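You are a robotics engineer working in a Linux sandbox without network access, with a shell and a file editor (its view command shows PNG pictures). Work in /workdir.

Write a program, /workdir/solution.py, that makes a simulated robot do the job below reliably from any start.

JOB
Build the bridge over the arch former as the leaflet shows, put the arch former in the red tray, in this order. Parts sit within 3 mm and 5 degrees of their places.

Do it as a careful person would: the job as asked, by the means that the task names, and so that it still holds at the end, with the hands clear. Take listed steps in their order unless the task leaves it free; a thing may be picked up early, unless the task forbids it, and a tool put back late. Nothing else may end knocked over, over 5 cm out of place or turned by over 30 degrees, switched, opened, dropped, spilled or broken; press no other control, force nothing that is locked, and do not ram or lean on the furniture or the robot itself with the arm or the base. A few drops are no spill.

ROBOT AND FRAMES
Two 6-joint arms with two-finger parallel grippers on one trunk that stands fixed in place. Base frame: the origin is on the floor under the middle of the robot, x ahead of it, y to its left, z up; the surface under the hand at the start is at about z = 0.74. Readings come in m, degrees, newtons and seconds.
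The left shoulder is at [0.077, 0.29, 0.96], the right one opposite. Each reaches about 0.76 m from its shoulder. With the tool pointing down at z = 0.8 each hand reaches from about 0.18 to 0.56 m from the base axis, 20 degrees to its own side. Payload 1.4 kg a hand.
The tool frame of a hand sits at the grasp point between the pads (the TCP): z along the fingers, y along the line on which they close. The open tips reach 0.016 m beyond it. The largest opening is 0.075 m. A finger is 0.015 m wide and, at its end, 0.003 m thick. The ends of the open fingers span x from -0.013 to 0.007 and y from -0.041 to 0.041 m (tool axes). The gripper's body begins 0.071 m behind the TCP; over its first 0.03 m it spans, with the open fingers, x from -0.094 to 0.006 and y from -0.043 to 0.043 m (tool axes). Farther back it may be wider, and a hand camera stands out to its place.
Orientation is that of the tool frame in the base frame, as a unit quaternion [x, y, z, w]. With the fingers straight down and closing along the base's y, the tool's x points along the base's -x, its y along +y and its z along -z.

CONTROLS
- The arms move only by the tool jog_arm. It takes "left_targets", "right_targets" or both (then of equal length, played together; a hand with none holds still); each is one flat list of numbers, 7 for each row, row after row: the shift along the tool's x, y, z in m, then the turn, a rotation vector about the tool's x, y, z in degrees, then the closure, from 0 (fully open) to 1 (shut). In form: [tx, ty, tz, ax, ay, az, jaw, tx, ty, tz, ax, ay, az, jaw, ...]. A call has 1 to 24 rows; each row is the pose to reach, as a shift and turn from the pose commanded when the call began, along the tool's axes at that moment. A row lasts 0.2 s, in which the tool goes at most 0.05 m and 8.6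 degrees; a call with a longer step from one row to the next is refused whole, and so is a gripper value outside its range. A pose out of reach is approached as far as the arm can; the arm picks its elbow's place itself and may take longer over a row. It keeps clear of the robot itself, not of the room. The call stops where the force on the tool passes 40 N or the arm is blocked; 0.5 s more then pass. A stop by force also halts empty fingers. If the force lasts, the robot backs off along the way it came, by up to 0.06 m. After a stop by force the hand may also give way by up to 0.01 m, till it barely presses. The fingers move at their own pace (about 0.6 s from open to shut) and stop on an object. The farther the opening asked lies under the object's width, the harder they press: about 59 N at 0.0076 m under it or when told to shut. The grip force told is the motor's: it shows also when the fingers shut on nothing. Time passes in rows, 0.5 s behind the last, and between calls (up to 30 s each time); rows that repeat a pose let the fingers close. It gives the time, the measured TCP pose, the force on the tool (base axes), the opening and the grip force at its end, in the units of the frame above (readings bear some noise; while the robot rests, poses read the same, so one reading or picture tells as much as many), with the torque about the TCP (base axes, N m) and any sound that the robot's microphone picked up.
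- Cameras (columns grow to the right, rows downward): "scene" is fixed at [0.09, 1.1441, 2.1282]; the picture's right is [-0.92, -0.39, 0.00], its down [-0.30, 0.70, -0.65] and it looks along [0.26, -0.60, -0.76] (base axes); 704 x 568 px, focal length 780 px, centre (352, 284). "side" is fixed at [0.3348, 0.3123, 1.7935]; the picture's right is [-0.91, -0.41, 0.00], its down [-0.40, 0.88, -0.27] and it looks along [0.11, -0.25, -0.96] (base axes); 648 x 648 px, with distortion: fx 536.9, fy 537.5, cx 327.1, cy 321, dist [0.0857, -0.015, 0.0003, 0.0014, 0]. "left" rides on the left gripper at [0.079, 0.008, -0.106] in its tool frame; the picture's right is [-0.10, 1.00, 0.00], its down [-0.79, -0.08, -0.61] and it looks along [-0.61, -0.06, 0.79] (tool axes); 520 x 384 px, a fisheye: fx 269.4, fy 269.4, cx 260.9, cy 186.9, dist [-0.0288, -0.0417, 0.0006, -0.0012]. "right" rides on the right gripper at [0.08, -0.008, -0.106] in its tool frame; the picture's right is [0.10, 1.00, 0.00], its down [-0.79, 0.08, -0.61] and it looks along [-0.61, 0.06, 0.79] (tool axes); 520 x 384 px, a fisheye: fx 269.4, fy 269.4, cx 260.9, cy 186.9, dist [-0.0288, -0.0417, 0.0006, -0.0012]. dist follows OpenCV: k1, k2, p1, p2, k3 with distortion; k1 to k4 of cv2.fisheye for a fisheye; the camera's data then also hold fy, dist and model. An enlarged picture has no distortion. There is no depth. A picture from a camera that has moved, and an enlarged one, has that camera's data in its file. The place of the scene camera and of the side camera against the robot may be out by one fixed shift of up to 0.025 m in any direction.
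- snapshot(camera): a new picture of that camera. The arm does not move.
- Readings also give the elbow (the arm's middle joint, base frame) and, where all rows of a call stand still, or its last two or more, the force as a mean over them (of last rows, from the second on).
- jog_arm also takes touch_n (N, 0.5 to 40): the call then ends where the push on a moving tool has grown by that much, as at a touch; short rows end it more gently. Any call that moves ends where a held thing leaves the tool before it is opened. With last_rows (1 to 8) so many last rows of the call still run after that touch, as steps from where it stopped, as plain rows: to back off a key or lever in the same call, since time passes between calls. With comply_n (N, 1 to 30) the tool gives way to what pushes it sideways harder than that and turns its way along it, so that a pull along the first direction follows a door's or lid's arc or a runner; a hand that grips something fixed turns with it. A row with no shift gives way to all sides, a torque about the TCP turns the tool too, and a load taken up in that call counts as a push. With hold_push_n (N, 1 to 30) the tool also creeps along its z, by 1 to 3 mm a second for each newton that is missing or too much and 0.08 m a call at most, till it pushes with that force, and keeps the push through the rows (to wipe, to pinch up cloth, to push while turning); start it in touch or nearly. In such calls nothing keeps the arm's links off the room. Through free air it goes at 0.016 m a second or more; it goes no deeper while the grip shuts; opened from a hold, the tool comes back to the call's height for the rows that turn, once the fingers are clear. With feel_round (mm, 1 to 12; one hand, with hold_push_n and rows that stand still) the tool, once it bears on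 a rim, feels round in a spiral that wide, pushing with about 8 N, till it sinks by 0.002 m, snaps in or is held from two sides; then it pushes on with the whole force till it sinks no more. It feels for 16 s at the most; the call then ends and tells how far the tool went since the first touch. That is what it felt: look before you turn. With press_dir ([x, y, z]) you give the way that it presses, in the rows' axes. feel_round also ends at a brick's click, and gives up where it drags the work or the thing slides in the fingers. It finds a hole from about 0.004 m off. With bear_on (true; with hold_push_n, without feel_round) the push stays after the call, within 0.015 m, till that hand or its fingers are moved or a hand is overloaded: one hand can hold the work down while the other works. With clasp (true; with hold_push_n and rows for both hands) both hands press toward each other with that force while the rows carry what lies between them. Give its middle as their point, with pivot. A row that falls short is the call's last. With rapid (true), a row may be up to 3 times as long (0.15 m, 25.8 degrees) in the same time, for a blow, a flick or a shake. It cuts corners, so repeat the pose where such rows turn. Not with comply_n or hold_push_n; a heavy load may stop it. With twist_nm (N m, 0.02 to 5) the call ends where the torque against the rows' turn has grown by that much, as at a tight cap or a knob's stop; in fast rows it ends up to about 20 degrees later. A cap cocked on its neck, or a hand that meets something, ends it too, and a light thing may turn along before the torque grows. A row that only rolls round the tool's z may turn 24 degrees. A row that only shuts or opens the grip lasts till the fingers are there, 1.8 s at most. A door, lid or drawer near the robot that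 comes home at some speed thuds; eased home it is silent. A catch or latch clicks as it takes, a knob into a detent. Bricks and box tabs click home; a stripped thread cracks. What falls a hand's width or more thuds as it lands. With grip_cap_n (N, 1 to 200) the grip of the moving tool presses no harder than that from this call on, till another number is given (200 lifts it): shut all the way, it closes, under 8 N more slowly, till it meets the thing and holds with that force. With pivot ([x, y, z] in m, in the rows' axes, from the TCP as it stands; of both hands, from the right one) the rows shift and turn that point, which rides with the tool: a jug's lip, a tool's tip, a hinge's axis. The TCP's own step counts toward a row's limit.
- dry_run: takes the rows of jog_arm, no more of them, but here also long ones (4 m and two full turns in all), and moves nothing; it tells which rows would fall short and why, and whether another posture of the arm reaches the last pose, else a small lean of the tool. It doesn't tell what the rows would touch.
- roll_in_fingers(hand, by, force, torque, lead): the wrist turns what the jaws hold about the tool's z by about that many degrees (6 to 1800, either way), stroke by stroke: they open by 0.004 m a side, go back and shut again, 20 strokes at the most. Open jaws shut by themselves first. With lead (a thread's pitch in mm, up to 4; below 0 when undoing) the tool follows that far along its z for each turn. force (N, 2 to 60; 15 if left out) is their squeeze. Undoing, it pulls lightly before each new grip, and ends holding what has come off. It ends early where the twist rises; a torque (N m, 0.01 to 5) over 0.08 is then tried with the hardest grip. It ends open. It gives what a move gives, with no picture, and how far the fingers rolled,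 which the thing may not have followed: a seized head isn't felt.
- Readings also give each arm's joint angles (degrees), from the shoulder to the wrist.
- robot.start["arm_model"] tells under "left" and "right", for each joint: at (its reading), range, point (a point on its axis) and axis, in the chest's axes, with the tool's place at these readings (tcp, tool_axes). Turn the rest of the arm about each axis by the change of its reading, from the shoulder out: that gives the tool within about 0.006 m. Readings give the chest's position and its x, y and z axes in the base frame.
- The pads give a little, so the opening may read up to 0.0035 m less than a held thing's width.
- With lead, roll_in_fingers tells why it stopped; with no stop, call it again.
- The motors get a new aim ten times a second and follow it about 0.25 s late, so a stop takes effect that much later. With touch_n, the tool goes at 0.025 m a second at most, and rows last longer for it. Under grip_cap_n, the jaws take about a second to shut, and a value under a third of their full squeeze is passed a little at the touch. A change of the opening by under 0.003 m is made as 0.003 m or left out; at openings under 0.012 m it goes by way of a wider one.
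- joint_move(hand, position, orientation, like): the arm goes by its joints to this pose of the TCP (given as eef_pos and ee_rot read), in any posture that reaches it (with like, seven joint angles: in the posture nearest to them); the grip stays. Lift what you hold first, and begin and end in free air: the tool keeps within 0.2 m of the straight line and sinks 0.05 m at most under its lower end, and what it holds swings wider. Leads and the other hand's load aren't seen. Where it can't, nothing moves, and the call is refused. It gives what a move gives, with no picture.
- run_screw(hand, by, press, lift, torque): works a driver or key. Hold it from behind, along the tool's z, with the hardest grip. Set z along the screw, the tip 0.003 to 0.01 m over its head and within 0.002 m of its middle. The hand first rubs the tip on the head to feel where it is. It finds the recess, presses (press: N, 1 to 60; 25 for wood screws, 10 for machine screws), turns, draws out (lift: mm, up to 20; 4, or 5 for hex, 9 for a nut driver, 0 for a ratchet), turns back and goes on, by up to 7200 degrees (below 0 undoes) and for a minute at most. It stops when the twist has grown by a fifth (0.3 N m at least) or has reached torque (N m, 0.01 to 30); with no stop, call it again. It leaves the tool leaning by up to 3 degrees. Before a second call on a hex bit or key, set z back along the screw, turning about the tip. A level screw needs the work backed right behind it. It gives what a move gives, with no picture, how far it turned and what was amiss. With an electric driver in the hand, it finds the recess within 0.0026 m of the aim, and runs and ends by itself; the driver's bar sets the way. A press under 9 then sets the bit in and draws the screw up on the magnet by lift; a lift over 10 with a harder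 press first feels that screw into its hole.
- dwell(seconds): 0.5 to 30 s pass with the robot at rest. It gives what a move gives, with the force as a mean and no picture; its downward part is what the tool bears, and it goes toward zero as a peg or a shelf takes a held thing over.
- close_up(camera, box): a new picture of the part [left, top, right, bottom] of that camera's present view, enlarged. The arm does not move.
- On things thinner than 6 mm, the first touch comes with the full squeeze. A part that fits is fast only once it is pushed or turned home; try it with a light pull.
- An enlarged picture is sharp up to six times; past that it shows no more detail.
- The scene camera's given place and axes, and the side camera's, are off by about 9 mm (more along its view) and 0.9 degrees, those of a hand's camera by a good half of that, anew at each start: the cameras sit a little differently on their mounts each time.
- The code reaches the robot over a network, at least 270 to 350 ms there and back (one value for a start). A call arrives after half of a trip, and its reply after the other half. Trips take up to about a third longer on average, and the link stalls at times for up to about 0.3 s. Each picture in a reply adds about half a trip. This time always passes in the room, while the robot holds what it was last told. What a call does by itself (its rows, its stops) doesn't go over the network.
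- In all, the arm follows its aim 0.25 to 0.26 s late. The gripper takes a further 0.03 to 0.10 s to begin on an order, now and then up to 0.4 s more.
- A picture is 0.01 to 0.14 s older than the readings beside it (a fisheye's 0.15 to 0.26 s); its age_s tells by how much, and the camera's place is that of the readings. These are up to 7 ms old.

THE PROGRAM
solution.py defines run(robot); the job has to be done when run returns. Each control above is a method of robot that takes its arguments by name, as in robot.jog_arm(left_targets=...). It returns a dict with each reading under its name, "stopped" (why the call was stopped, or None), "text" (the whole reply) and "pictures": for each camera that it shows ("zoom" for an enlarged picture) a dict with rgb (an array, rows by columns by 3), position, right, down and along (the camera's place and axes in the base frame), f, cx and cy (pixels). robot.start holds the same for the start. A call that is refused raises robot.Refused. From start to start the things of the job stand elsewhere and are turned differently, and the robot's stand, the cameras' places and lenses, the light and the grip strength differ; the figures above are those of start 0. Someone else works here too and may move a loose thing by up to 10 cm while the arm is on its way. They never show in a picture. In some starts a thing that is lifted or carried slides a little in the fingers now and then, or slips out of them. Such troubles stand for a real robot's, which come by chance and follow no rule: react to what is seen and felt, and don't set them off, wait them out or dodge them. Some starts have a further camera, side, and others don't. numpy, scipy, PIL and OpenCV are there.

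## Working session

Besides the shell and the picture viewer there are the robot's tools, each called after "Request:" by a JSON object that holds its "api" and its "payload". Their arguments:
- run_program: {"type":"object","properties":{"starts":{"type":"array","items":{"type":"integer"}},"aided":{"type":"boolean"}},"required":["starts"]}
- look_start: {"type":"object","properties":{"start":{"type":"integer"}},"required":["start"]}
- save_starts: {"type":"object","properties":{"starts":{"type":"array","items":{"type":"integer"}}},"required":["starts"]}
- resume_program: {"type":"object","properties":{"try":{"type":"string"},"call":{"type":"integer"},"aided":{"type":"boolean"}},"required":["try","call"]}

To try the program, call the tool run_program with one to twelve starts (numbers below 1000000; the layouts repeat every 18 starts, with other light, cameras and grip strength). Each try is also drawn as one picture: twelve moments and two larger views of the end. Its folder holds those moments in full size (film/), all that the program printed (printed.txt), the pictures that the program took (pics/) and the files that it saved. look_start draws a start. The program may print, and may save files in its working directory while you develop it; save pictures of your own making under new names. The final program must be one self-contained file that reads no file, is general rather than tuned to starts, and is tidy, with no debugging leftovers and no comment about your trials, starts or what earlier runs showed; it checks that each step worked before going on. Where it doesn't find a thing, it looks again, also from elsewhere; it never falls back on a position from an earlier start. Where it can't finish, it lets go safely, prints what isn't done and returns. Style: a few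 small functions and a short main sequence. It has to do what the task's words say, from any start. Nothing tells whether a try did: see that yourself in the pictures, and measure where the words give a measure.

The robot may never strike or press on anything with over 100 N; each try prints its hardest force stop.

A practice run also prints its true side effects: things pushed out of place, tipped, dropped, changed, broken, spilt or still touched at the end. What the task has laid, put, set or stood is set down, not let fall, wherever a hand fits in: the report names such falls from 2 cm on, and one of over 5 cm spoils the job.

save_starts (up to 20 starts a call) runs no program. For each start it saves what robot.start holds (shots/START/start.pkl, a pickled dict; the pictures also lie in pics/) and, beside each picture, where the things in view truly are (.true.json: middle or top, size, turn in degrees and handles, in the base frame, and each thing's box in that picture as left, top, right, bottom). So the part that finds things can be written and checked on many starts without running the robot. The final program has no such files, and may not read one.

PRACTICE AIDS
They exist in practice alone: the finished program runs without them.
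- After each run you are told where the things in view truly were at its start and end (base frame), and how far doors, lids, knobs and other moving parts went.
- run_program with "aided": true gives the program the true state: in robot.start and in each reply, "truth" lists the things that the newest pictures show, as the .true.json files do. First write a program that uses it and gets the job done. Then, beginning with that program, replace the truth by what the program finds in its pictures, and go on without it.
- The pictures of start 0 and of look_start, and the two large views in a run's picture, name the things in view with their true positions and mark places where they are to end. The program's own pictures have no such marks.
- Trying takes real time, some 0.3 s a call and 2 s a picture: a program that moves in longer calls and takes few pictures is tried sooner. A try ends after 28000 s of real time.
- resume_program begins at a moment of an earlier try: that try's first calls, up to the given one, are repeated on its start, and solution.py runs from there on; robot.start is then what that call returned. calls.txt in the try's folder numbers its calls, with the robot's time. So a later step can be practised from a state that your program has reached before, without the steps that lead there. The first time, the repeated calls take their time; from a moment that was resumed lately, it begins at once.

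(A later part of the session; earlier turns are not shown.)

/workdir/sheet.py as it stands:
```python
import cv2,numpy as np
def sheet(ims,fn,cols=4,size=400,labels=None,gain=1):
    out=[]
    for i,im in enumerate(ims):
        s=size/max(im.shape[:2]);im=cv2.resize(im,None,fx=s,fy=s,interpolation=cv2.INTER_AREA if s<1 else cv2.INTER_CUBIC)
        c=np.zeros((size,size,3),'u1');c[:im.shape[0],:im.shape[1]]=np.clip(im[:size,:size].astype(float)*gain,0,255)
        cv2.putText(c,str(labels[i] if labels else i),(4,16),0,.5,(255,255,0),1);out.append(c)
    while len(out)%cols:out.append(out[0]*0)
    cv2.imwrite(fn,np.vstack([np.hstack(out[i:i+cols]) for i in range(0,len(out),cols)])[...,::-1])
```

View /workdir/runs/034_start204/film.png

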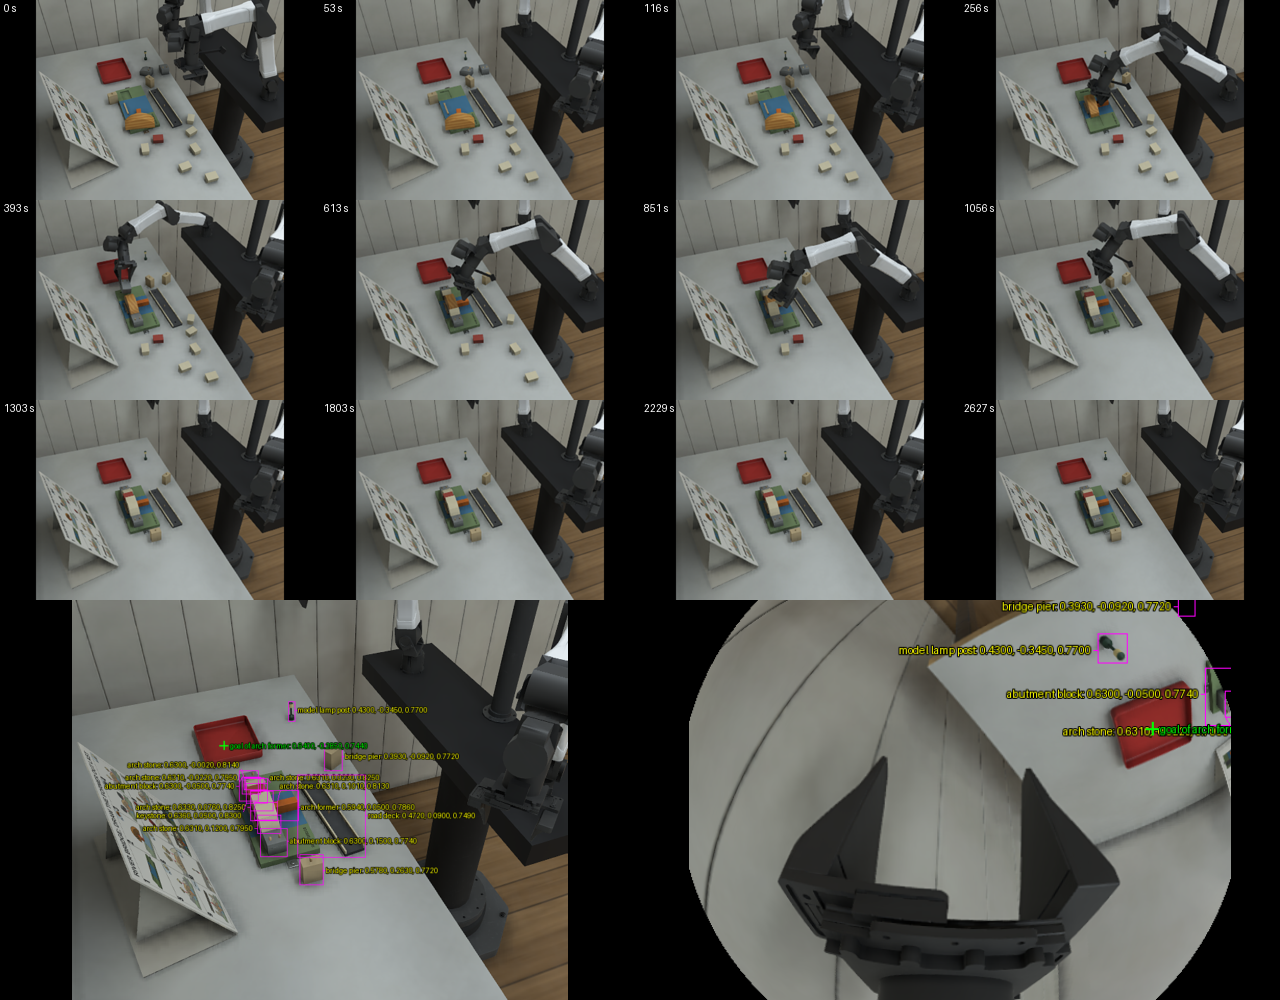

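```bash
cd /workdir && cp solution.py old/solution_034.py && ls runs/034_start204 && ls runs/034_start204/pics | wc -l && head -c 1500 runs/034_start204/calls.txt && wc runs/034_start204/calls.txt && cat main_run.py && cat exp.py
```

```text
calls.txt
film
film.png
pics
printed.txt
solution.py
788
1 1.2 s dwell
2 1.7 s snapshot
3 3.2 s dwell
4 3.6 s snapshot
5 5.0 s jog_arm
6 5.4 s close_up
7 7.1 s jog_arm
8 7.5 s close_up
9 12.1 s jog_arm
10 15.5 s jog_arm
11 15.9 s close_up
12 19.6 s jog_arm
13 19.9 s close_up
14 23.8 s jog_arm
15 24.1 s close_up
16 27.8 s jog_arm
17 28.2 s close_up
18 28.8 s close_up
19 33.1 s jog_arm
20 33.6 s close_up
21 39.1 s jog_arm
22 39.5 s close_up
23 43.7 s jog_arm
24 44.1 s close_up
25 45.6 s jog_arm
26 46.0 s close_up
27 47.4 s jog_arm
28 48.0 s close_up
29 53.3 s jog_arm
30 58.1 s jog_arm
31 58.6 s close_up
32 62.0 s jog_arm
33 62.4 s close_up
34 66.2 s jog_arm
35 66.6 s close_up
36 70.2 s jog_arm
37 70.7 s close_up
38 75.1 s jog_arm
39 75.6 s close_up
40 81.2 s jog_arm
41 81.5 s close_up
42 85.8 s jog_arm
43 86.1 s close_up
44 92.2 s jog_arm
45 96.2 s jog_arm
46 96.6 s close_up
47 99.7 s jog_arm
48 100.1 s close_up
49 103.9 s jog_arm
50 104.2 s close_up
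51 107.5 s jog_arm
52 107.8 s close_up
53 111.4 s jog_arm
54 116.1 s jog_arm
55 116.5 s close_up
56 119.5 s jog_arm
57 119.9 s close_up
58 123.7 s jog_arm
59 124.2 s close_up
60 127.7 s jog_arm
61 128.0 s close_up
62 131.5 s jog_arm
63 154.3 s jog_arm
64 154.6 s close_up
65 157.8 s jog_arm
66 158.2 s close_up
67 161.2 s jog_arm
68 162.5 s jog_arm
69 165.6 s jog_arm
70 171.4 s jog_arm
71 171.8 s close_up
72 175.5 s jog_arm
73 177.4 s jog_arm
74 181.1 s jog_arm
75 186.4 s jog_arm
76 191.5 s jog_arm
77 191.9 s close_up
78 195.0 s jog_arm
79 195.4 s close_up
80 198.6 s jog_arm
81 200.4 s jog  954  3816 19826 runs/034_start204/calls.txt
import sys;sys.path.insert(0,'/workdir')
import exp
from exp import *
def run(robot):
    try:
        R=json.load(open('/workdir/resume.json')).get(str(START)) if robot.start.get('time_s',0)>1 else None
        cell=restored(robot,'/workdir/runs/'+R['snap']) if R else started(robot)
        if R:exec(R.get('code',''),exp.__dict__,dict(cell=cell))
        do_job(cell,R['step'] if R else 1)
        trace('END',[label(p) for p in misfits(cell)],f'real {time.time()-exp.spy.t0:.0f} cpu {time.process_time():.0f}')
        for cam in ('scene',):
            exp.spy.snapshot(camera=cam);truth(cell)
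    except (Exception,Done): trace('CRASH',traceback.format_exc())
import glob as _g
for _f in sorted(_g.glob('/workdir/src/[a-z]_*.py')): exec(compile(open(_f).read(),_f,'exec'))
import pickle,time,json,os,sys,builtins,traceback
from sheet import sheet
from lib import layout,draw,KIND
np.set_printoptions(precision=2,suppress=True,linewidth=200)
PL={0:(585,50),1:(535,50),2:(535,-200),3:(535,50),4:(535,50),5:(635,0),6:(635,50),7:(635,50),8:(585,-50),9:(485,0),10:(535,0),11:(585,-50),12:(535,0),13:(585,-50),14:(585,-50),15:(585,50),16:(535,100),17:(535,0)}
START=int(os.getcwd().split('start')[-1].split('_')[0]) if 'start' in os.getcwd() else 0
_log=open('log.txt','w') if 'runs' in os.getcwd() else sys.stdout
LIMIT=1100
class Done(BaseException):pass
def records(d):
    f=open(d+'/rec.pkl','rb')
    while True:
        try:yield pickle.load(f)
        except EOFError:return
class Replay:
    class Refused(Exception):pass
    def __init__(s,run,upto=10**9):
        global START
        s.d=_g.glob(f'/workdir/runs/{run}*')[0];s.it=records(s.d);s.start=next(s.it)[2];s.z=iter(sorted(_g.glob(s.d+'/pics/*zoom.png'),key=lambda f:int(os.path.basename(f).split('_')[0])));s.left=upto
        START=int(s.d.split('start')[-1])
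    def __getattr__(s,n):
        def f(**k):
            s.left-=1;m,k0,r=next(s.it,(None,)*3);s.asked=(n,k)
            if m!=n or s.left<0:raise Done(f'{n} asked, {m} recorded')
            if 'zoom' in r['pictures']:r['pictures']['zoom']['rgb']=cv2.imread(next(s.z))[...,::-1]
            return r
        return f
class Spy:
    def __init__(s,robot):s.r=robot;s.start=robot.start;s.last=None;s.Refused=robot.Refused;s.n=0;s.t=0;s.truth=None;s.t0=time.time();s.rec=None if isinstance(robot,Replay) else open('rec.pkl','wb');s.keep('start',{},robot.start)
    def keep(s,n,k,r):
        if s.rec:pickle.dump((n,k,{**r,'pictures':{c:{a:b for a,b in p.items() if a!='rgb'} for c,p in r.get('pictures',{}).items()}}),s.rec);s.rec.flush()
    def __getattr__(s,n):
        def f(**k):
            s.last=getattr(s.r,n)(**k);s.n+=1;s.keep(n,k,s.last);s.t=s.last.get('time_s',s.t)
            if s.last.get('pictures') and s.last.get('truth'):s.truth=s.last['truth']['things'] if isinstance(s.last['truth'],dict) else s.last['truth']
            if s.n>LIMIT:raise Done('too many calls')
            if s.last['stopped'] or 'out of reach' in s.last['text']:trace('STOP',[l for l in s.last['text'].split('\n') if not l.startswith(('left_','right_','chest'))])
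            return s.last
        return f
spy=None;N=[0];LAST={};FITS='fits' if 'runs' in os.getcwd() else '/workdir/runs/replay/fits'
def trace(*a):
    if a[0]=='MOVE':a+=(f'real {time.time()-spy.t0:.0f} cpu {time.process_time():.0f} sim {spy.t:.0f}',)
    builtins.print(f'[{spy.n if spy else 0}]',*a,file=_log,flush=True)
def note(tag,part,fit):
    os.makedirs(FITS,exist_ok=True);N[0]+=1;LAST[N[0]]=fit;LAST.pop(N[0]-12,0)
    im=draw(fit.view,[(fit.shape,fit.T)],fit.blockers);cv2.putText(im,f'{N[0]} {tag} {part.kind} {fit.score:.2f}',(5,im.shape[0]-8),0,.7,(255,255,0),2)
    cv2.imwrite(f'{FITS}/{N[0]:03d}.jpg',im[...,::-1])
    trace(f'   #{N[0]}',tag,part.kind,f'{fit.score:.2f}',fit.count,between(fit.guess,fit.T))
def label(p):return p.kind[:4]+(str(p.site.rank) if p.site else '')
def keep(cell):
    if 'runs' not in os.getcwd():return
    os.makedirs('snaps',exist_ok=True);P=cell.parts
    A=[{**{k:v for k,v in a.__dict__.items() if k not in('robot','part','lens')},'lens':{k:v for k,v in a.lens.items() if k!='rgb'}} for a in cell.arms]
    pickle.dump((A,cell.plate.T,[(p.kind,p.T,p.site and p.site.rank,p.touch_ups) for p in P]),open(f'snaps/{spy.n}.pkl','wb'))
def restored(robot,f):
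    global spy
    A,P,parts=pickle.load(open(f,'rb'));c=Cell.__new__(Cell);c.robot=robot;c.arms=[];c.plate=Part('plate',P);c.parts=[]
    if robot:spy=Spy(robot);spy.n=int(os.path.basename(f)[:-4])
    for d in A:a=Arm.__new__(Arm);a.__dict__.update(d);a.robot=spy;a.part=None;c.arms.append(a)
    for k,T,r,n in parts:p=Part(k,T);p.site=None if r is None else SITES[r];p.touch_ups=n;c.parts.append(p)
    return c
BBOX={'former':(-32.3,0,30.3),'abutment':(0,0,23.8),'stone':(0,0,13.2),'keystone':(0,0,13.2),'pier':(0,0,32.2),'deck':(0,0,9.3),'lamp':(0,0,30.5)}
def truth(cell,things=None):
    things=things or spy.truth
    if not things:return
    P=shift(PL[START%18][0]-5,PL[START%18][1],756);o=[]
    for t in things:
        if 'centre' not in t or KIND.get(t['name'],'tray')=='tray':continue
        k=KIND[t['name']];d,s=min(((np.array(t['centre'])*1000-apply(P@s.T,np.array(BBOX[k])*MM)*1000,s) for s in SITES if s.kind==k),key=lambda e:np.linalg.norm(e[0]))
        if np.linalg.norm(d)<30:o.append((s.rank,f"{k[0]}{s.rank}({d[0]:.0f},{d[1]:.1f},{d[2]:.1f} y{t['yaw']:.0f} t{t['tilt']:.0f})"))
    trace('TRUTH',*[x for _,x in sorted(o)])
def describe(m):
    T=m.goal@m.grasp
    return f"{m.arm.name} {m.part.kind} w{m.width:.0f} twist {m.twist} from {m.part.T[:2,3]*1000} to {m.goal[:3,3]*1000} last={m.last} tilt {np.degrees(np.arcsin(abs(m.goal[2,0]))):.0f} lean {'u' if T[2,0]>0 else 'd'}{np.degrees(np.arccos(-T[2,2])):.0f}"
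def seeded(robot):
    global spy
    spy=Spy(robot);cell=Cell(spy)
    P=shift(*PL[START%18],756)@shift(-5)
    for a in cell.arms:park(cell,a)
    for a in cell.arms:
        for w in(75,45):
            a.grip(w);sh=finger_outline(a.width)
            v=a.look(apply(a.tool,box((-40,6),(-45,45),(-25,16))*MM));v.T=a.mount
            f=Fit(sh,np.eye(4),v,(np.sqrt(a.covariance[15,15])+.3,.5));a.learn_mount(f);trace('finger',round(f.score,2),a.errors[15:])
        a.grip(75)
        for i,(dx,dy,z,lean,yaw,roll) in enumerate([(-130,0,180,15,0,0),(-110,30,160,25,-40,0),(-70,-20,150,20,-60,30),(-110,0,150,40,-20,-15),(-80,60,160,20,70,10)]):
            for back in range(0,200,10):
                T=P@shift(dx-back,dy*a.side,z)@turn(X,-a.side*roll)@turn(Y,-lean)@turn(Z,-a.side*yaw)@DOWN
                if a.room(T)>8:break
            a.follow([a.joints(T)])
            v=a.look(apply(P,box((-95,45),(-150,150),[0])*MM))
            f=Fit(SHAPES['plate'],P,v,(20,4) if i==0 else (6,1.5),a.blockers());trace('plate',round(f.score,2),f.count,between(P,f.T))
            if f.score>.5:a.learn_landmark(P,f)
        trace(a.errors);park(cell,a)
    cell.plate=Part('plate',P);cell.parts=[Part(k,T) for k,T,_ in layout(START)]
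    return cell
def started(robot):
    global spy
    spy=Spy(robot);cell=Cell(spy)
    persevere(cell,get_bearings)
    b=np.mean([a.errors[:3] for a in cell.arms],0);b[2]=0;L=layout(START);o=[]
    for p in cell.parts:
        d,g=min((apart(T@S,moved(p.T,-b)) for k,T,_ in L if k==p.kind for S in symmetries(k)),key=lambda e:e[0]+e[1]);o.append(f'{p.kind[:4]} {d:.0f}/{g:.0f}')
    trace('SURVEY plate',(cell.plate.T[:2,3]/MM-b[:2]).round(),'trim',*[a.trim(a.errors).round() for a in cell.arms],*o)
    pickle.dump(([a.errors for a in cell.arms],cell.plate.T,[(p.kind,p.T) for p in cell.parts]),open(f'/workdir/cells/{START%18}.pkl','wb'))
    return cell
```

```bash
cd /workdir/runs/034_start204 && awk '$2>900 && $2<1330' calls.txt | awk '{printf "%s:%s:%s ", $1,int($2),substr($4,1,1)}'; echo; ls pics | sed -n 1,8p; ls pics | tail -4; cat pics/$(ls pics | grep json | sed -n 200p); cat /workdir/sheet.py
```

```text
385:903:j 386:903:c 387:907:j 388:907:c 389:910:j 390:912:j 391:915:j 392:920:j 393:921:c 394:921:c 395:925:j 396:925:c 397:926:c 398:929:j 399:931:j 400:932:c 401:932:c 402:935:j 403:938:j 404:939:c 405:939:c 406:947:j 407:949:j 408:950:c 409:953:j 410:953:c 411:957:j 412:958:j 413:962:j 414:968:j 415:970:j 416:971:c 417:971:c 418:975:j 419:976:c 420:976:c 421:979:j 422:981:j 423:983:j 424:986:j 425:987:c 426:987:c 427:990:j 428:992:j 429:996:j 430:996:c 431:997:c 432:1003:j 433:1003:c 434:1006:j 435:1007:c 436:1011:j 437:1012:c 438:1016:j 439:1016:c 440:1017:c 441:1018:c 442:1019:c 443:1022:j 444:1022:c 445:1026:j 446:1026:c 447:1030:j 448:1031:c 449:1037:j 450:1042:j 451:1043:c 452:1044:c 453:1050:j 454:1056:j 455:1056:c 456:1060:j 457:1060:c 458:1064:j 459:1065:c 460:1071:j 461:1076:j 462:1077:c 463:1080:j 464:1080:c 465:1085:j 466:1085:c 467:1091:j 468:1097:j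 469:1097:c 470:1100:j 471:1101:c 472:1101:c 473:1105:j 474:1106:c 475:1107:c 476:1113:j 477:1119:j 478:1119:c 479:1123:j 480:1123:c 481:1127:j 482:1129:j 483:1131:j 484:1135:j 485:1136:j 486:1137:c 487:1137:c 488:1141:j 489:1141:c 490:1144:j 491:1145:c 492:1149:j 493:1149:c 494:1154:j 495:1154:c 496:1158:j 497:1159:c 498:1162:j 499:1164:j 500:1166:j 501:1170:j 502:1171:j 503:1172:c 504:1175:j 505:1175:c 506:1178:j 507:1179:c 508:1183:j 509:1183:c 510:1190:j 511:1196:j 512:1197:c 513:1197:c 514:1200:j 515:1201:c 516:1201:c 517:1205:j 518:1206:j 519:1209:j 520:1214:j 521:1214:c 522:1218:j 523:1218:c 524:1221:j 525:1224:j 526:1226:j 527:1229:j 528:1230:c 529:1233:j 530:1233:c 531:1236:j 532:1238:j 533:1241:j 534:1244:j 535:1244:c 536:1248:j 537:1252:j 538:1255:j 539:1257:j 540:1261:j 541:1262:j 542:1265:j 543:1266:j 544:1270:j 545:1270:c 546:1274:j 547:1274:c 548:1275:c 549:1278:j 550:1279:c 551:1283:j 552:1283:c 553:1284:c 554:1290:j 555:1296:j 556:1296:c 557:1303:j 558:1308:j 559:1308:c 560:1312:j 561:1312:c 562:1316:j 563:1317:c 564:1317:c 565:1323:j 566:1329:j 567:1329:c 
000_left.json
000_left.png
000_right.json
000_right.png
000_scene.json
000_scene.png
000_side.json
000_side.png
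997_zoom.json
997_zoom.png
999_zoom.json
999_zoom.png
{"position": [0.4221, -0.0292, 0.9273], "right": [-0.1255, 0.9903, -0.0584], "down": [0.311, 0.0952, 0.9457], "along": [0.9421, 0.1004, -0.3199], "f": 674.4, "cx": 232.4, "cy": 490.8, "age_s": 0.224}import cv2,numpy as np
def sheet(ims,fn,cols=4,size=400,labels=None,gain=1):
    out=[]
    for i,im in enumerate(ims):
        s=size/max(im.shape[:2]);im=cv2.resize(im,None,fx=s,fy=s,interpolation=cv2.INTER_AREA if s<1 else cv2.INTER_CUBIC)
        c=np.zeros((size,size,3),'u1');c[:im.shape[0],:im.shape[1]]=np.clip(im[:size,:size].astype(float)*gain,0,255)
        cv2.putText(c,str(labels[i] if labels else i),(4,16),0,.5,(255,255,0),1);out.append(c)
    while len(out)%cols:out.append(out[0]*0)
    cv2.imwrite(fn,np.vstack([np.hstack(out[i:i+cols]) for i in range(0,len(out),cols)])[...,::-1])
```

```bash
cd /workdir && cat > pics.py <<'EOF'
# python3 pics.py RUN_startK a b [cols size]: zoom pictures of calls a..b of a clean run
import sys,glob,os,cv2
from sheet import sheet
d=glob.glob(f'/workdir/runs/{sys.argv[1]}*')[0];a,b=int(sys.argv[2]),int(sys.argv[3])
calls=[int(l.split()[0]) for l in open(d+'/calls.txt') if 'close_up' in l]
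Z=sorted(glob.glob(d+'/pics/*zoom.png'),key=lambda f:int(os.path.basename(f).split('_')[0]))
print(len(calls),len(Z))
sel=[(c,f) for c,f in zip(calls,Z) if a<=c<=b]
sheet([cv2.imread(f)[...,::-1] for c,f in sel],'/tmp/s.png',cols=int(sys.argv[4]) if len(sys.argv)>4 else 6,size=int(sys.argv[5]) if len(sys.argv)>5 else 260,labels=[c for c,f in sel])
EOF
python3 pics.py 034_start204 400 553 9 200
```

```text
388 388
```

View /tmp/s.png

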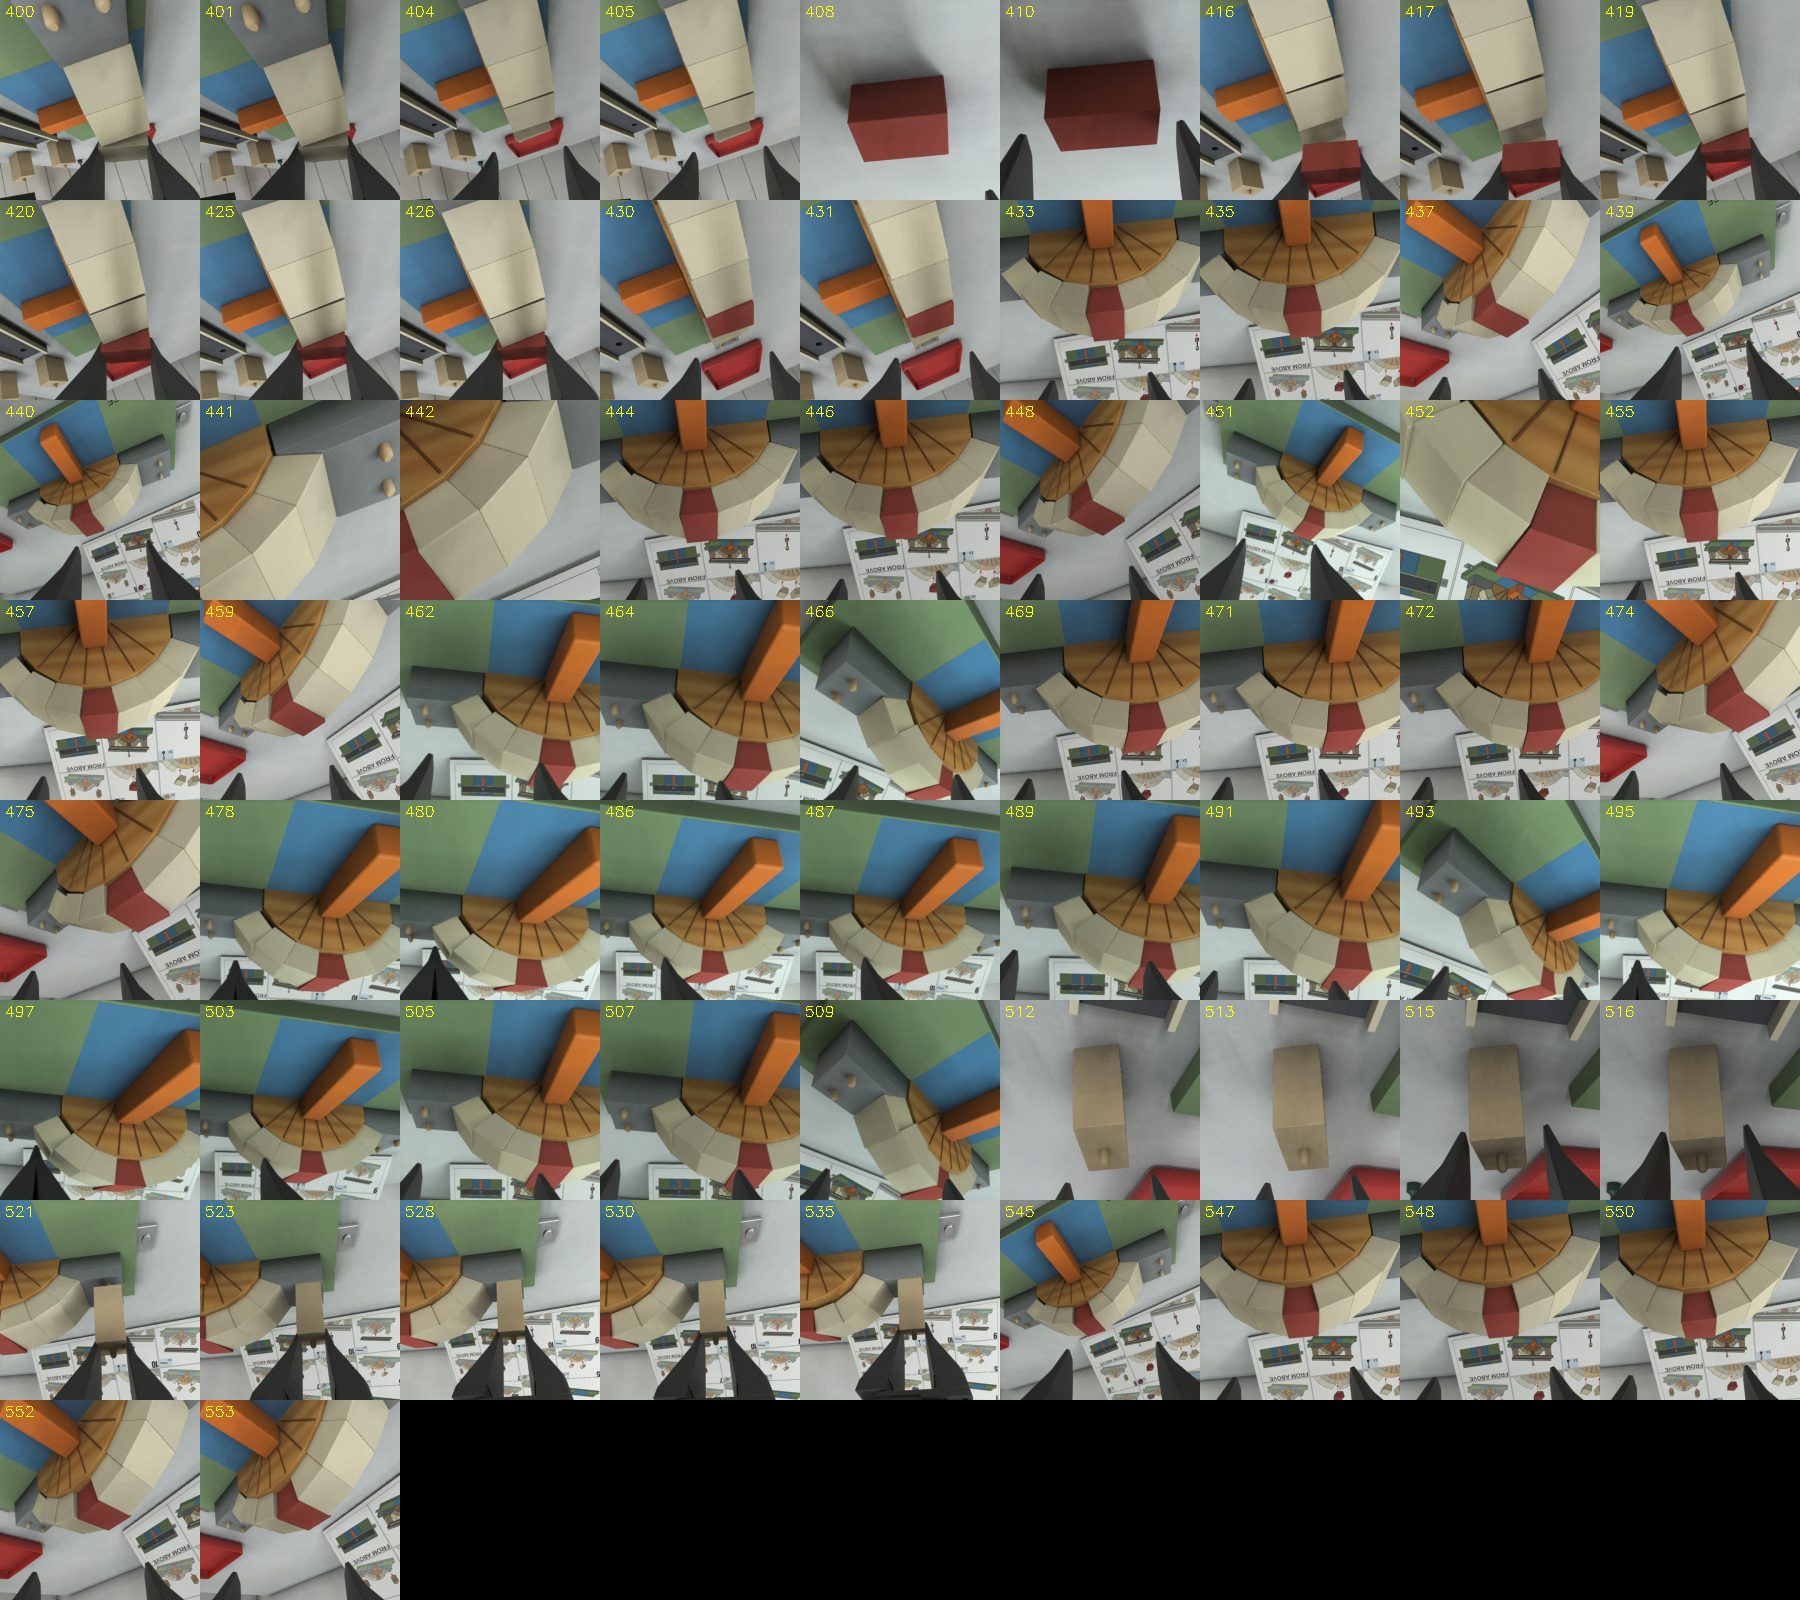

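```bash
cd /workdir && cat src/g_cell.py src/h_hands.py src/j_job.py && sed -n 1,7p src/l_build.py && cat lib.py | head -60
```

```text
# ---------------------------------------------------------------- the table and what is known to stand on it

CELL = 4.0                       # mm, the grain of maps of the table


def footprint(body, origin, size):
    """A map, with rows along y, of where the body's lower solids stand."""
    cells = np.zeros(size, np.uint8)
    for solid in body.solids():
        if solid[:, 2].min() < TABLE_Z + 70 * MM:
            cv2.fillConvexPoly(cells, cv2.convexHull(((solid[:, :2] / MM - origin) / CELL).round().astype(np.int32)), 1)
    return cells


class Cell:
    def __init__(self, robot):
        self.robot, self.arms = robot, [Arm(robot, name) for name in ("left", "right")]
        self.plate, self.parts = None, []

    def of_kind(self, kind):
        return [part for part in self.parts if part.kind == kind]

    def built(self):
        return [part for part in self.parts if part.site is not None]

    def loose(self):
        return [part for part in self.parts if part.site is None and part.kind != "tray"]

    def place(self, site):
        return self.plate.T @ site.T

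    def bodies(self, without=None):
        return [part.body for part in [self.plate] + self.parts if part and part is not without]

    def fixed(self, without=None):
        """The table, the plate, the leaflet behind it, the tray and the bridge as far as it stands."""
        parts = [part for part in [self.plate] + self.built() + self.of_kind("tray") if part is not without]
        return Body.joined([TABLE, LEAFLET.at(self.plate.T)] + [part.body for part in parts])

    def bridge(self, without=()):
        """The plate with what is built on it, as one shape."""
        return Shape([(colour, apply(inv(self.plate.T) @ part.T, corners) / MM) for part in [self.plate] + self.built()
                      if part not in without for colour, corners in part.shape.solids], self.plate.shape.lines)

    def stages(self, part, downs, avoid=()):
        """Roomy poses for laying the part on the table: some well-spread ones for each yaw and each direction that is to point down."""
        x0, y0, _ = self.plate.T[:3, 3] / MM
        x, y = np.meshgrid(np.arange(max(x0 - 280, 220), 620, CELL), np.arange(y0 - 460, y0 + 460, CELL))
        taken = footprint(Body.joined(self.bodies(without=part) + list(avoid)), (x[0, 0], y[0, 0]), x.shape)
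        room = cv2.distanceTransform(1 - taken, cv2.DIST_L2, 3) * CELL
        stages = []
        for down, yaw in itertools.product(downs, range(0, 360, 15)):
            T = turn(Z, yaw) @ resting(part.kind, down)
            least = cv2.erode(room, footprint(part.shape.body.at(T), (-38 * CELL, -38 * CELL), (77, 77)), borderValue=0)
            merit = np.where(least > 14, np.minimum(least, 50) - abs(y - y0) / 25 - abs(x - 400) / 25, -np.inf)
            for _ in range(10):
                if np.isfinite(merit.max()):
                    best = np.unravel_index(merit.argmax(), merit.shape)
                    stages.append(shift(x[best], y[best], TABLE_Z / MM) @ T)
                    merit[np.hypot(x - x[best], y - y[best]) < 70] = -np.inf
        return np.reshape(stages, (-1, 4, 4))

    def easiest(self, arms, tools, costs, opening, part, least=2, bulk=0):
        """The arm and the index of the tool pose that cost least, among those that leave the hand clear of all but the part.

        The hand behind the fingers needs `bulk` mm more. Gives None where there is no such pose.
        """
        obstacles = Body.joined([self.fixed(without=part)] + [other.body for other in self.loose() if other is not part])
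        costs = np.array([costs + arm.effort(tools, least) for arm in arms])
        for a, i in zip(*np.unravel_index(np.argsort(costs, None)[:np.isfinite(costs).sum()], costs.shape)):
            gaps = obstacles.gaps(arms[a].body(tools[i], opening))
            if min(gaps.min(), gaps[6 * np.size(opening):].min() - bulk) > least / 2:
                return arms[a], i
        return None


# ---------------------------------------------------------------- going about, taking up and letting go

RAISE = np.array([0, -1, 0, 1, 0, 0])
LYING = (5, 5, 1.5, 0.7, 0.7, 5)                  # how far a part on the table may be from where it was last seen


def go(cell, arm, T):
    """Takes the hand to T by the joints, as high as it needs to keep clear of all things; a load stays low, lest it fall far."""
    floor = TABLE.at(shift(z=6 if arm.part else 60))
    obstacles = Body.joined([floor, LEAFLET.at(cell.plate.T), *cell.bodies(without=arm.part)] if cell.plate else [floor])
    load = [arm.part.shape.body.at(arm.held)] if arm.part else []
    start, end = joint_angles(arm.side, arm.aim)[0], arm.joints(T)

    @functools.cache
    def leg(a, b):
        far = apart(*frames(arm.side, np.array([a, b]))[-1])
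        length = far[0] + 2 * far[1]
        q = np.linspace(a, b, int(length / 25) + 3)
        gaps = [arm.body(tool, arm.width, load).gap(obstacles) for tool in arm.true_pose(frames(arm.side, q)[-1], arm.errors)]
        cramped = np.clip(-arm.trunk_room(frames(arm.side, q)[-1]), 0, None)
        return length * (1 + np.mean(np.clip(25 - np.array(gaps), 0, None) ** 2 + cramped ** 2) / 10)

    def raised(q, degrees):
        return tuple(np.clip(q + RAISE * degrees, *LIMITS.T))

    ways = [[tuple(start), raised(start, a), raised(end, b), tuple(end)] for a, b in itertools.product((0, 3, 7, 13, 24), repeat=2)]
    arm.follow(min(ways, key=lambda way: sum(map(leg, way, way[1:])))[1:])


def park(cell, arm):
    parking = shift(300, 510 * arm.side, 1000) @ turn(Z, 40 * arm.side) @ turn(Y, -15) @ DOWN
    if apart(arm.tool, parking)[0] > 60:
        go(cell, arm, parking)


def travel(cell, arm, T):
    """Goes to T once the other arm is out of the way."""
    park(cell, next(other for other in cell.arms if other is not arm))
    go(cell, arm, T)


def backed(T, distance):
    return pose(upward(T) * distance * MM) @ T


def lookalikes(part):
    """For each way that a part can lie, the poses that are most like its present one."""
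    ground = pose([*part.middle[:2], part.body.corners[:, 2].min()])
    for down in RESTS[part.kind]:
        poses = ground @ turn(Z, np.arange(0, 360, 5)) @ resting(part.kind, down)
        distances = np.linalg.norm(apply(poses, part.shape.body.corners)[:, :, None] - part.body.corners, axis=3)
        yield from poses[distances.min(2).mean(1).argmin() - np.array([0, 36])]


def find_again(cell, arm, part):
    """Updates a lying part's pose from a close look, which also shows whether it lies on another face than was thought."""
    view, blockers = arm.look(part.body.corners, 25), arm.blockers() + cell.bodies(without=part)
    fit = Fit(part.shape, part.T, view, (1.5, 1) if on_bridge(part) else LYING, blockers)
    if fit.score < 0.7 and part in cell.loose() and not on_bridge(part):
        other = max((Fit(part.shape, T, view, LYING, blockers) for T in lookalikes(part)), key=lambda other: other.score)
        fit = other if other.score > max(fit.score + 0.1, 0.58) and other.count > 0.75 * fit.count else fit
    note("lying", part, fit)
    if fit.score < (0.33 if part.kind == "tray" else 0.45):
        raise Trouble(f"the {part.kind} is not where it was seen")
    part.T = fit.T


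def check_grip(move):
    if not -5 < move.arm.width - move.width < 3:
        raise Trouble(f"the fingers are {move.arm.width:.0f} mm apart, which does not suit the {move.part.kind}")


def check_hold(cell, move, view):
    """Measures how the held part sits in the fingers. The deck's roll hardly shows from its end, but the pads keep it square."""
    arm, part = move.arm, move.part
    guess, spread = arm.tool @ arm.held, (1.5, 1.5, 1.5, 1.5, 0.05 if part.kind == "deck" else 1.5, 1.5)
    fit = best_fit(part.shape, guess, view, spread, arm.blockers() + cell.bodies(without=part), axes=guess[:3, :3])
    note("held", part, fit)
    if fit.score < 0.4:
        raise Trouble(f"the {part.kind} does not show in the fingers")
    part.T, arm.held = fit.T, inv(arm.tool) @ fit.T


def reach_round(cell, move):
    """Brings the open fingers round the part. Gives False where the part turns out to lie otherwise than planned."""
    arm, part, planned = move.arm, move.part, move.tool
    arm.opening = move.opening
    travel(cell, arm, backed(move.tool, 50))
    for distance in (16, 0):
        find_again(cell, arm, part)
        if (np.array(apart(planned, move.tool)) > 8).any():
            return False
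        arm.move(backed(move.tool, distance), pace=8 if distance else 4)
        if apart(arm.tool, backed(move.tool, distance))[0] > 5:
            raise Trouble(f"the fingers met something on their way to the {part.kind}")
    return True


def take_hold(move, force=200):
    arm, part = move.arm, move.part
    arm.grip(0, touching=True, grip_cap_n=force)
    if not -5 < arm.width - move.width < 3:
        let_go(arm, move.opening)
        raise Trouble(f"the fingers did not close flat on the {part.kind}")
    arm.part, arm.held = part, inv(arm.tool) @ move.tool @ inv(move.grasp)


def let_go(arm, opening):
    """Opens the fingers and lifts them clear."""
    arm.part = None
    arm.grip(opening, rows=4, touching=True)
    arm.move(backed(arm.tool, 45), pace=6)


def set_down(arm, goal, opening):
    arm.move(shift(z=-1.5) @ goal @ inv(arm.held), pace=5, touching=True)
    arm.part.T = goal
    let_go(arm, opening)


def lay_down(cell, move):
    """Lays the held part at the move's goal, on the table or in the tray."""
    arm = move.arm
    travel(cell, arm, shift(z=35) @ move.goal @ inv(arm.held))
    check_grip(move)
    check_hold(cell, move, arm.look(move.part.body.corners, 20))
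    if move.last:
        tray = cell.of_kind("tray")[0]
        before = tray.T
        find_again(cell, arm, tray)
        move.goal = tray.T @ inv(before) @ move.goal
    tool = move.goal @ inv(arm.held)
    if not cell.easiest([arm], tool[None], 0, [arm.width, move.opening], move.part, least=-2):
        raise Trouble(f"the {move.part.kind} sits too far askew in the fingers")
    set_down(arm, move.goal, move.opening)


def put_aside(cell, arm):
    """Lays whatever the fingers hold on a free spot of the table, the way it hangs."""
    part, opening = arm.part, min(OPEN, arm.width + SPARE)
    stages = cell.stages(part, [-part.T[2, :3]])
    hand = apply(stages @ inv(arm.held), Planner.HAND_CORNERS)[..., 2].min(-1)
    stages = shift(z=np.clip((TABLE_Z - hand) / MM + 3, 0, None)) @ stages
    choice = cell.easiest([arm], stages @ inv(arm.held), apart(stages, part.T)[0] / 100, opening, part)
    if not choice:
        raise Trouble(f"there is no room to lay the {part.kind} down")
    travel(cell, arm, shift(z=35) @ stages[choice[1]] @ inv(arm.held))
    set_down(arm, stages[choice[1]], opening)


# ---------------------------------------------------------------- the bridge, in the leaflet's order

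Site = collections.namedtuple("Site", "rank kind T")
SITES = [Site(rank, *entry) for rank, entry in enumerate([
    ("former", np.eye(4)),
    *(("abutment", shift(0, 99.5 * s, -6) @ turn(Z, 90 - 90 * s)) for s in (1, -1)),
    *(("stone", shift(z=-12.6) @ turn(X, angle * s) @ shift(z=73.2)) for angle in (54, 36, 18) for s in (1, -1)),
    ("keystone", shift(z=60.6)),
    *(("pier", shift(0, 117.4 * s, 33.4)) for s in (1, -1)),
    ("deck", shift(z=88.8)),
    ("lamp", shift(z=97.5))])]
ARCH = SITES[:-4]
TILTS = {"abutment": range(3, 24, 2), "stone": range(0, 27, 2), "keystone": range(0, 27, 2), "deck": range(0, 23, 2)}


def goals_for(kind, T):
    """Poses for letting go of a part whose place is T, and their costs.

    Far from the robot the hand cannot close along x, so a part goes in near edge first; a stone at the crown can also be
    held by its upper edges and slide the last few mm.
    """
    tilts = np.array(TILTS.get(kind, [0]))
    goals, costs = tipped(T, tilts), tilts * {"abutment": tilts / 6, "deck": 2.0}.get(kind, 1.0)
    if "stone" in kind and T[2, 2] > 0.9:
        drops = np.arange(8, 15, 2)
        goals, costs = np.concatenate([goals, T @ shift(z=drops)]), np.r_[costs, drops]
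    return (goals[:, None] @ symmetries(kind)).reshape(-1, 4, 4), np.repeat(costs, len(symmetries(kind)))


def plan(cell, parts, goals, costs, patience=2):
    """The next move on the way to the goals; it takes another part aside where that one is in the way."""
    planner = Planner(cell.arms, cell.fixed(without=parts[0]), cell.loose())
    for rests, twist in ((1, 0), (1, 30), (4, 42)):
        twists = range(-twist, twist + 1, 6) if parts[0].site is None else [0]
        move = planner.first_move(parts, goals, costs, cell.stages(parts[0], RESTS[parts[0].kind][:rests]), twists)
        if move:
            break
    else:
        raise Trouble(f"no grasp takes the {parts[0].kind} there")
    if not move.in_the_way:
        return move
    if not patience:
        raise Trouble(f"the {move.in_the_way[0].kind} is in the way")
    return plan_aside(cell, move.in_the_way[0], move.hands + [move.part.shape.body.at(move.goal)], patience - 1)


def rests_for(part):
    return RESTS[part.kind][:1 if part.T[2, 2] > 0.9 else None]


def plan_aside(cell, part, avoid=(), patience=2):
    stages = cell.stages(part, rests_for(part), [*avoid, part.body])
    if not len(stages):
        raise Trouble(f"there is no room to lay the {part.kind} aside")
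    move = plan(cell, [part], stages, apart(stages, part.T)[0] / 100, patience)
    move.last = False
    return move


def walled_in(cell, part):
    """Whether the bridge will bar the way to the part by the time that it is needed."""
    if part.kind == "former" or part.middle[0] < cell.plate.middle[0] or part.middle[2] > PLATE_Z + 25 * MM:
        return False
    if abs(part.middle[1] - cell.plate.middle[1]) > 0.3:
        return False
    needed = max(site.rank for site in SITES if site.kind == part.kind)
    bridge = [SHAPES[site.kind].body.at(cell.place(site)) for site in SITES[:needed]]
    stages = cell.stages(part, rests_for(part))
    return not Planner(cell.arms, Body.joined([cell.fixed()] + bridge), []).first_move([part], stages, np.zeros(len(stages)), stages[:0])


# ---------------------------------------------------------------- building

SEARCH = [(0, 0, 0), (0, 0, 0), (2, 0, 0), (-2, 0, 0), (0, 2, 0), (0, -2, 0), (0, 0, 0.9), (0, 0, -0.9)]     # x, y, yaw


# dev: loads the src modules into this namespace
import glob as _g
for _f in sorted(_g.glob('/workdir/src/[a-z]_*.py')): exec(compile(open(_f).read(),_f,'exec'))
import pickle,time,json,os,sys
from sheet import sheet
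np.set_printoptions(precision=2,suppress=True,linewidth=200)
def draw(v,items,blockers=(),gain=1.3):
    im=np.clip(v.image*gain,0,255).astype('u1')
    for sh,T in items:
        for p in edge_points(sh,T,v,list(blockers),6)[0]:cv2.circle(im,(int(round(p[0]*8)),int(round(p[1]*8))),7,(0,255,255),-1,cv2.LINE_AA,3)
    return im
KIND={'abutment block':'abutment','arch stone':'stone','keystone':'keystone','bridge pier':'pier','road deck':'deck','model lamp post':'lamp','arch former':'former','red tray':'tray'}
def true_T(t):
    k=KIND[t['name']];c=np.array(t['centre'])
    if k=='former': return pose([c[0],c[1],c[2]-.0305])@turn(Z,t['yaw']+90)@shift(32)
    return pose([c[0],c[1],t['foot_top_z'][0]])@turn(Z,t['yaw']-(0 if k=='tray' else 90))
def layout(s):
    T={}
    for f in _g.glob(f'/workdir/shots/{s%18}/pics/*.true.json'):
        for t in json.load(open(f))['things']:
            if 'centre' in t: T[(t['name'],tuple(t['centre']))]=t
    return [(KIND[k[0]],true_T(T[k]),T[k]) for k in sorted(T)]
```

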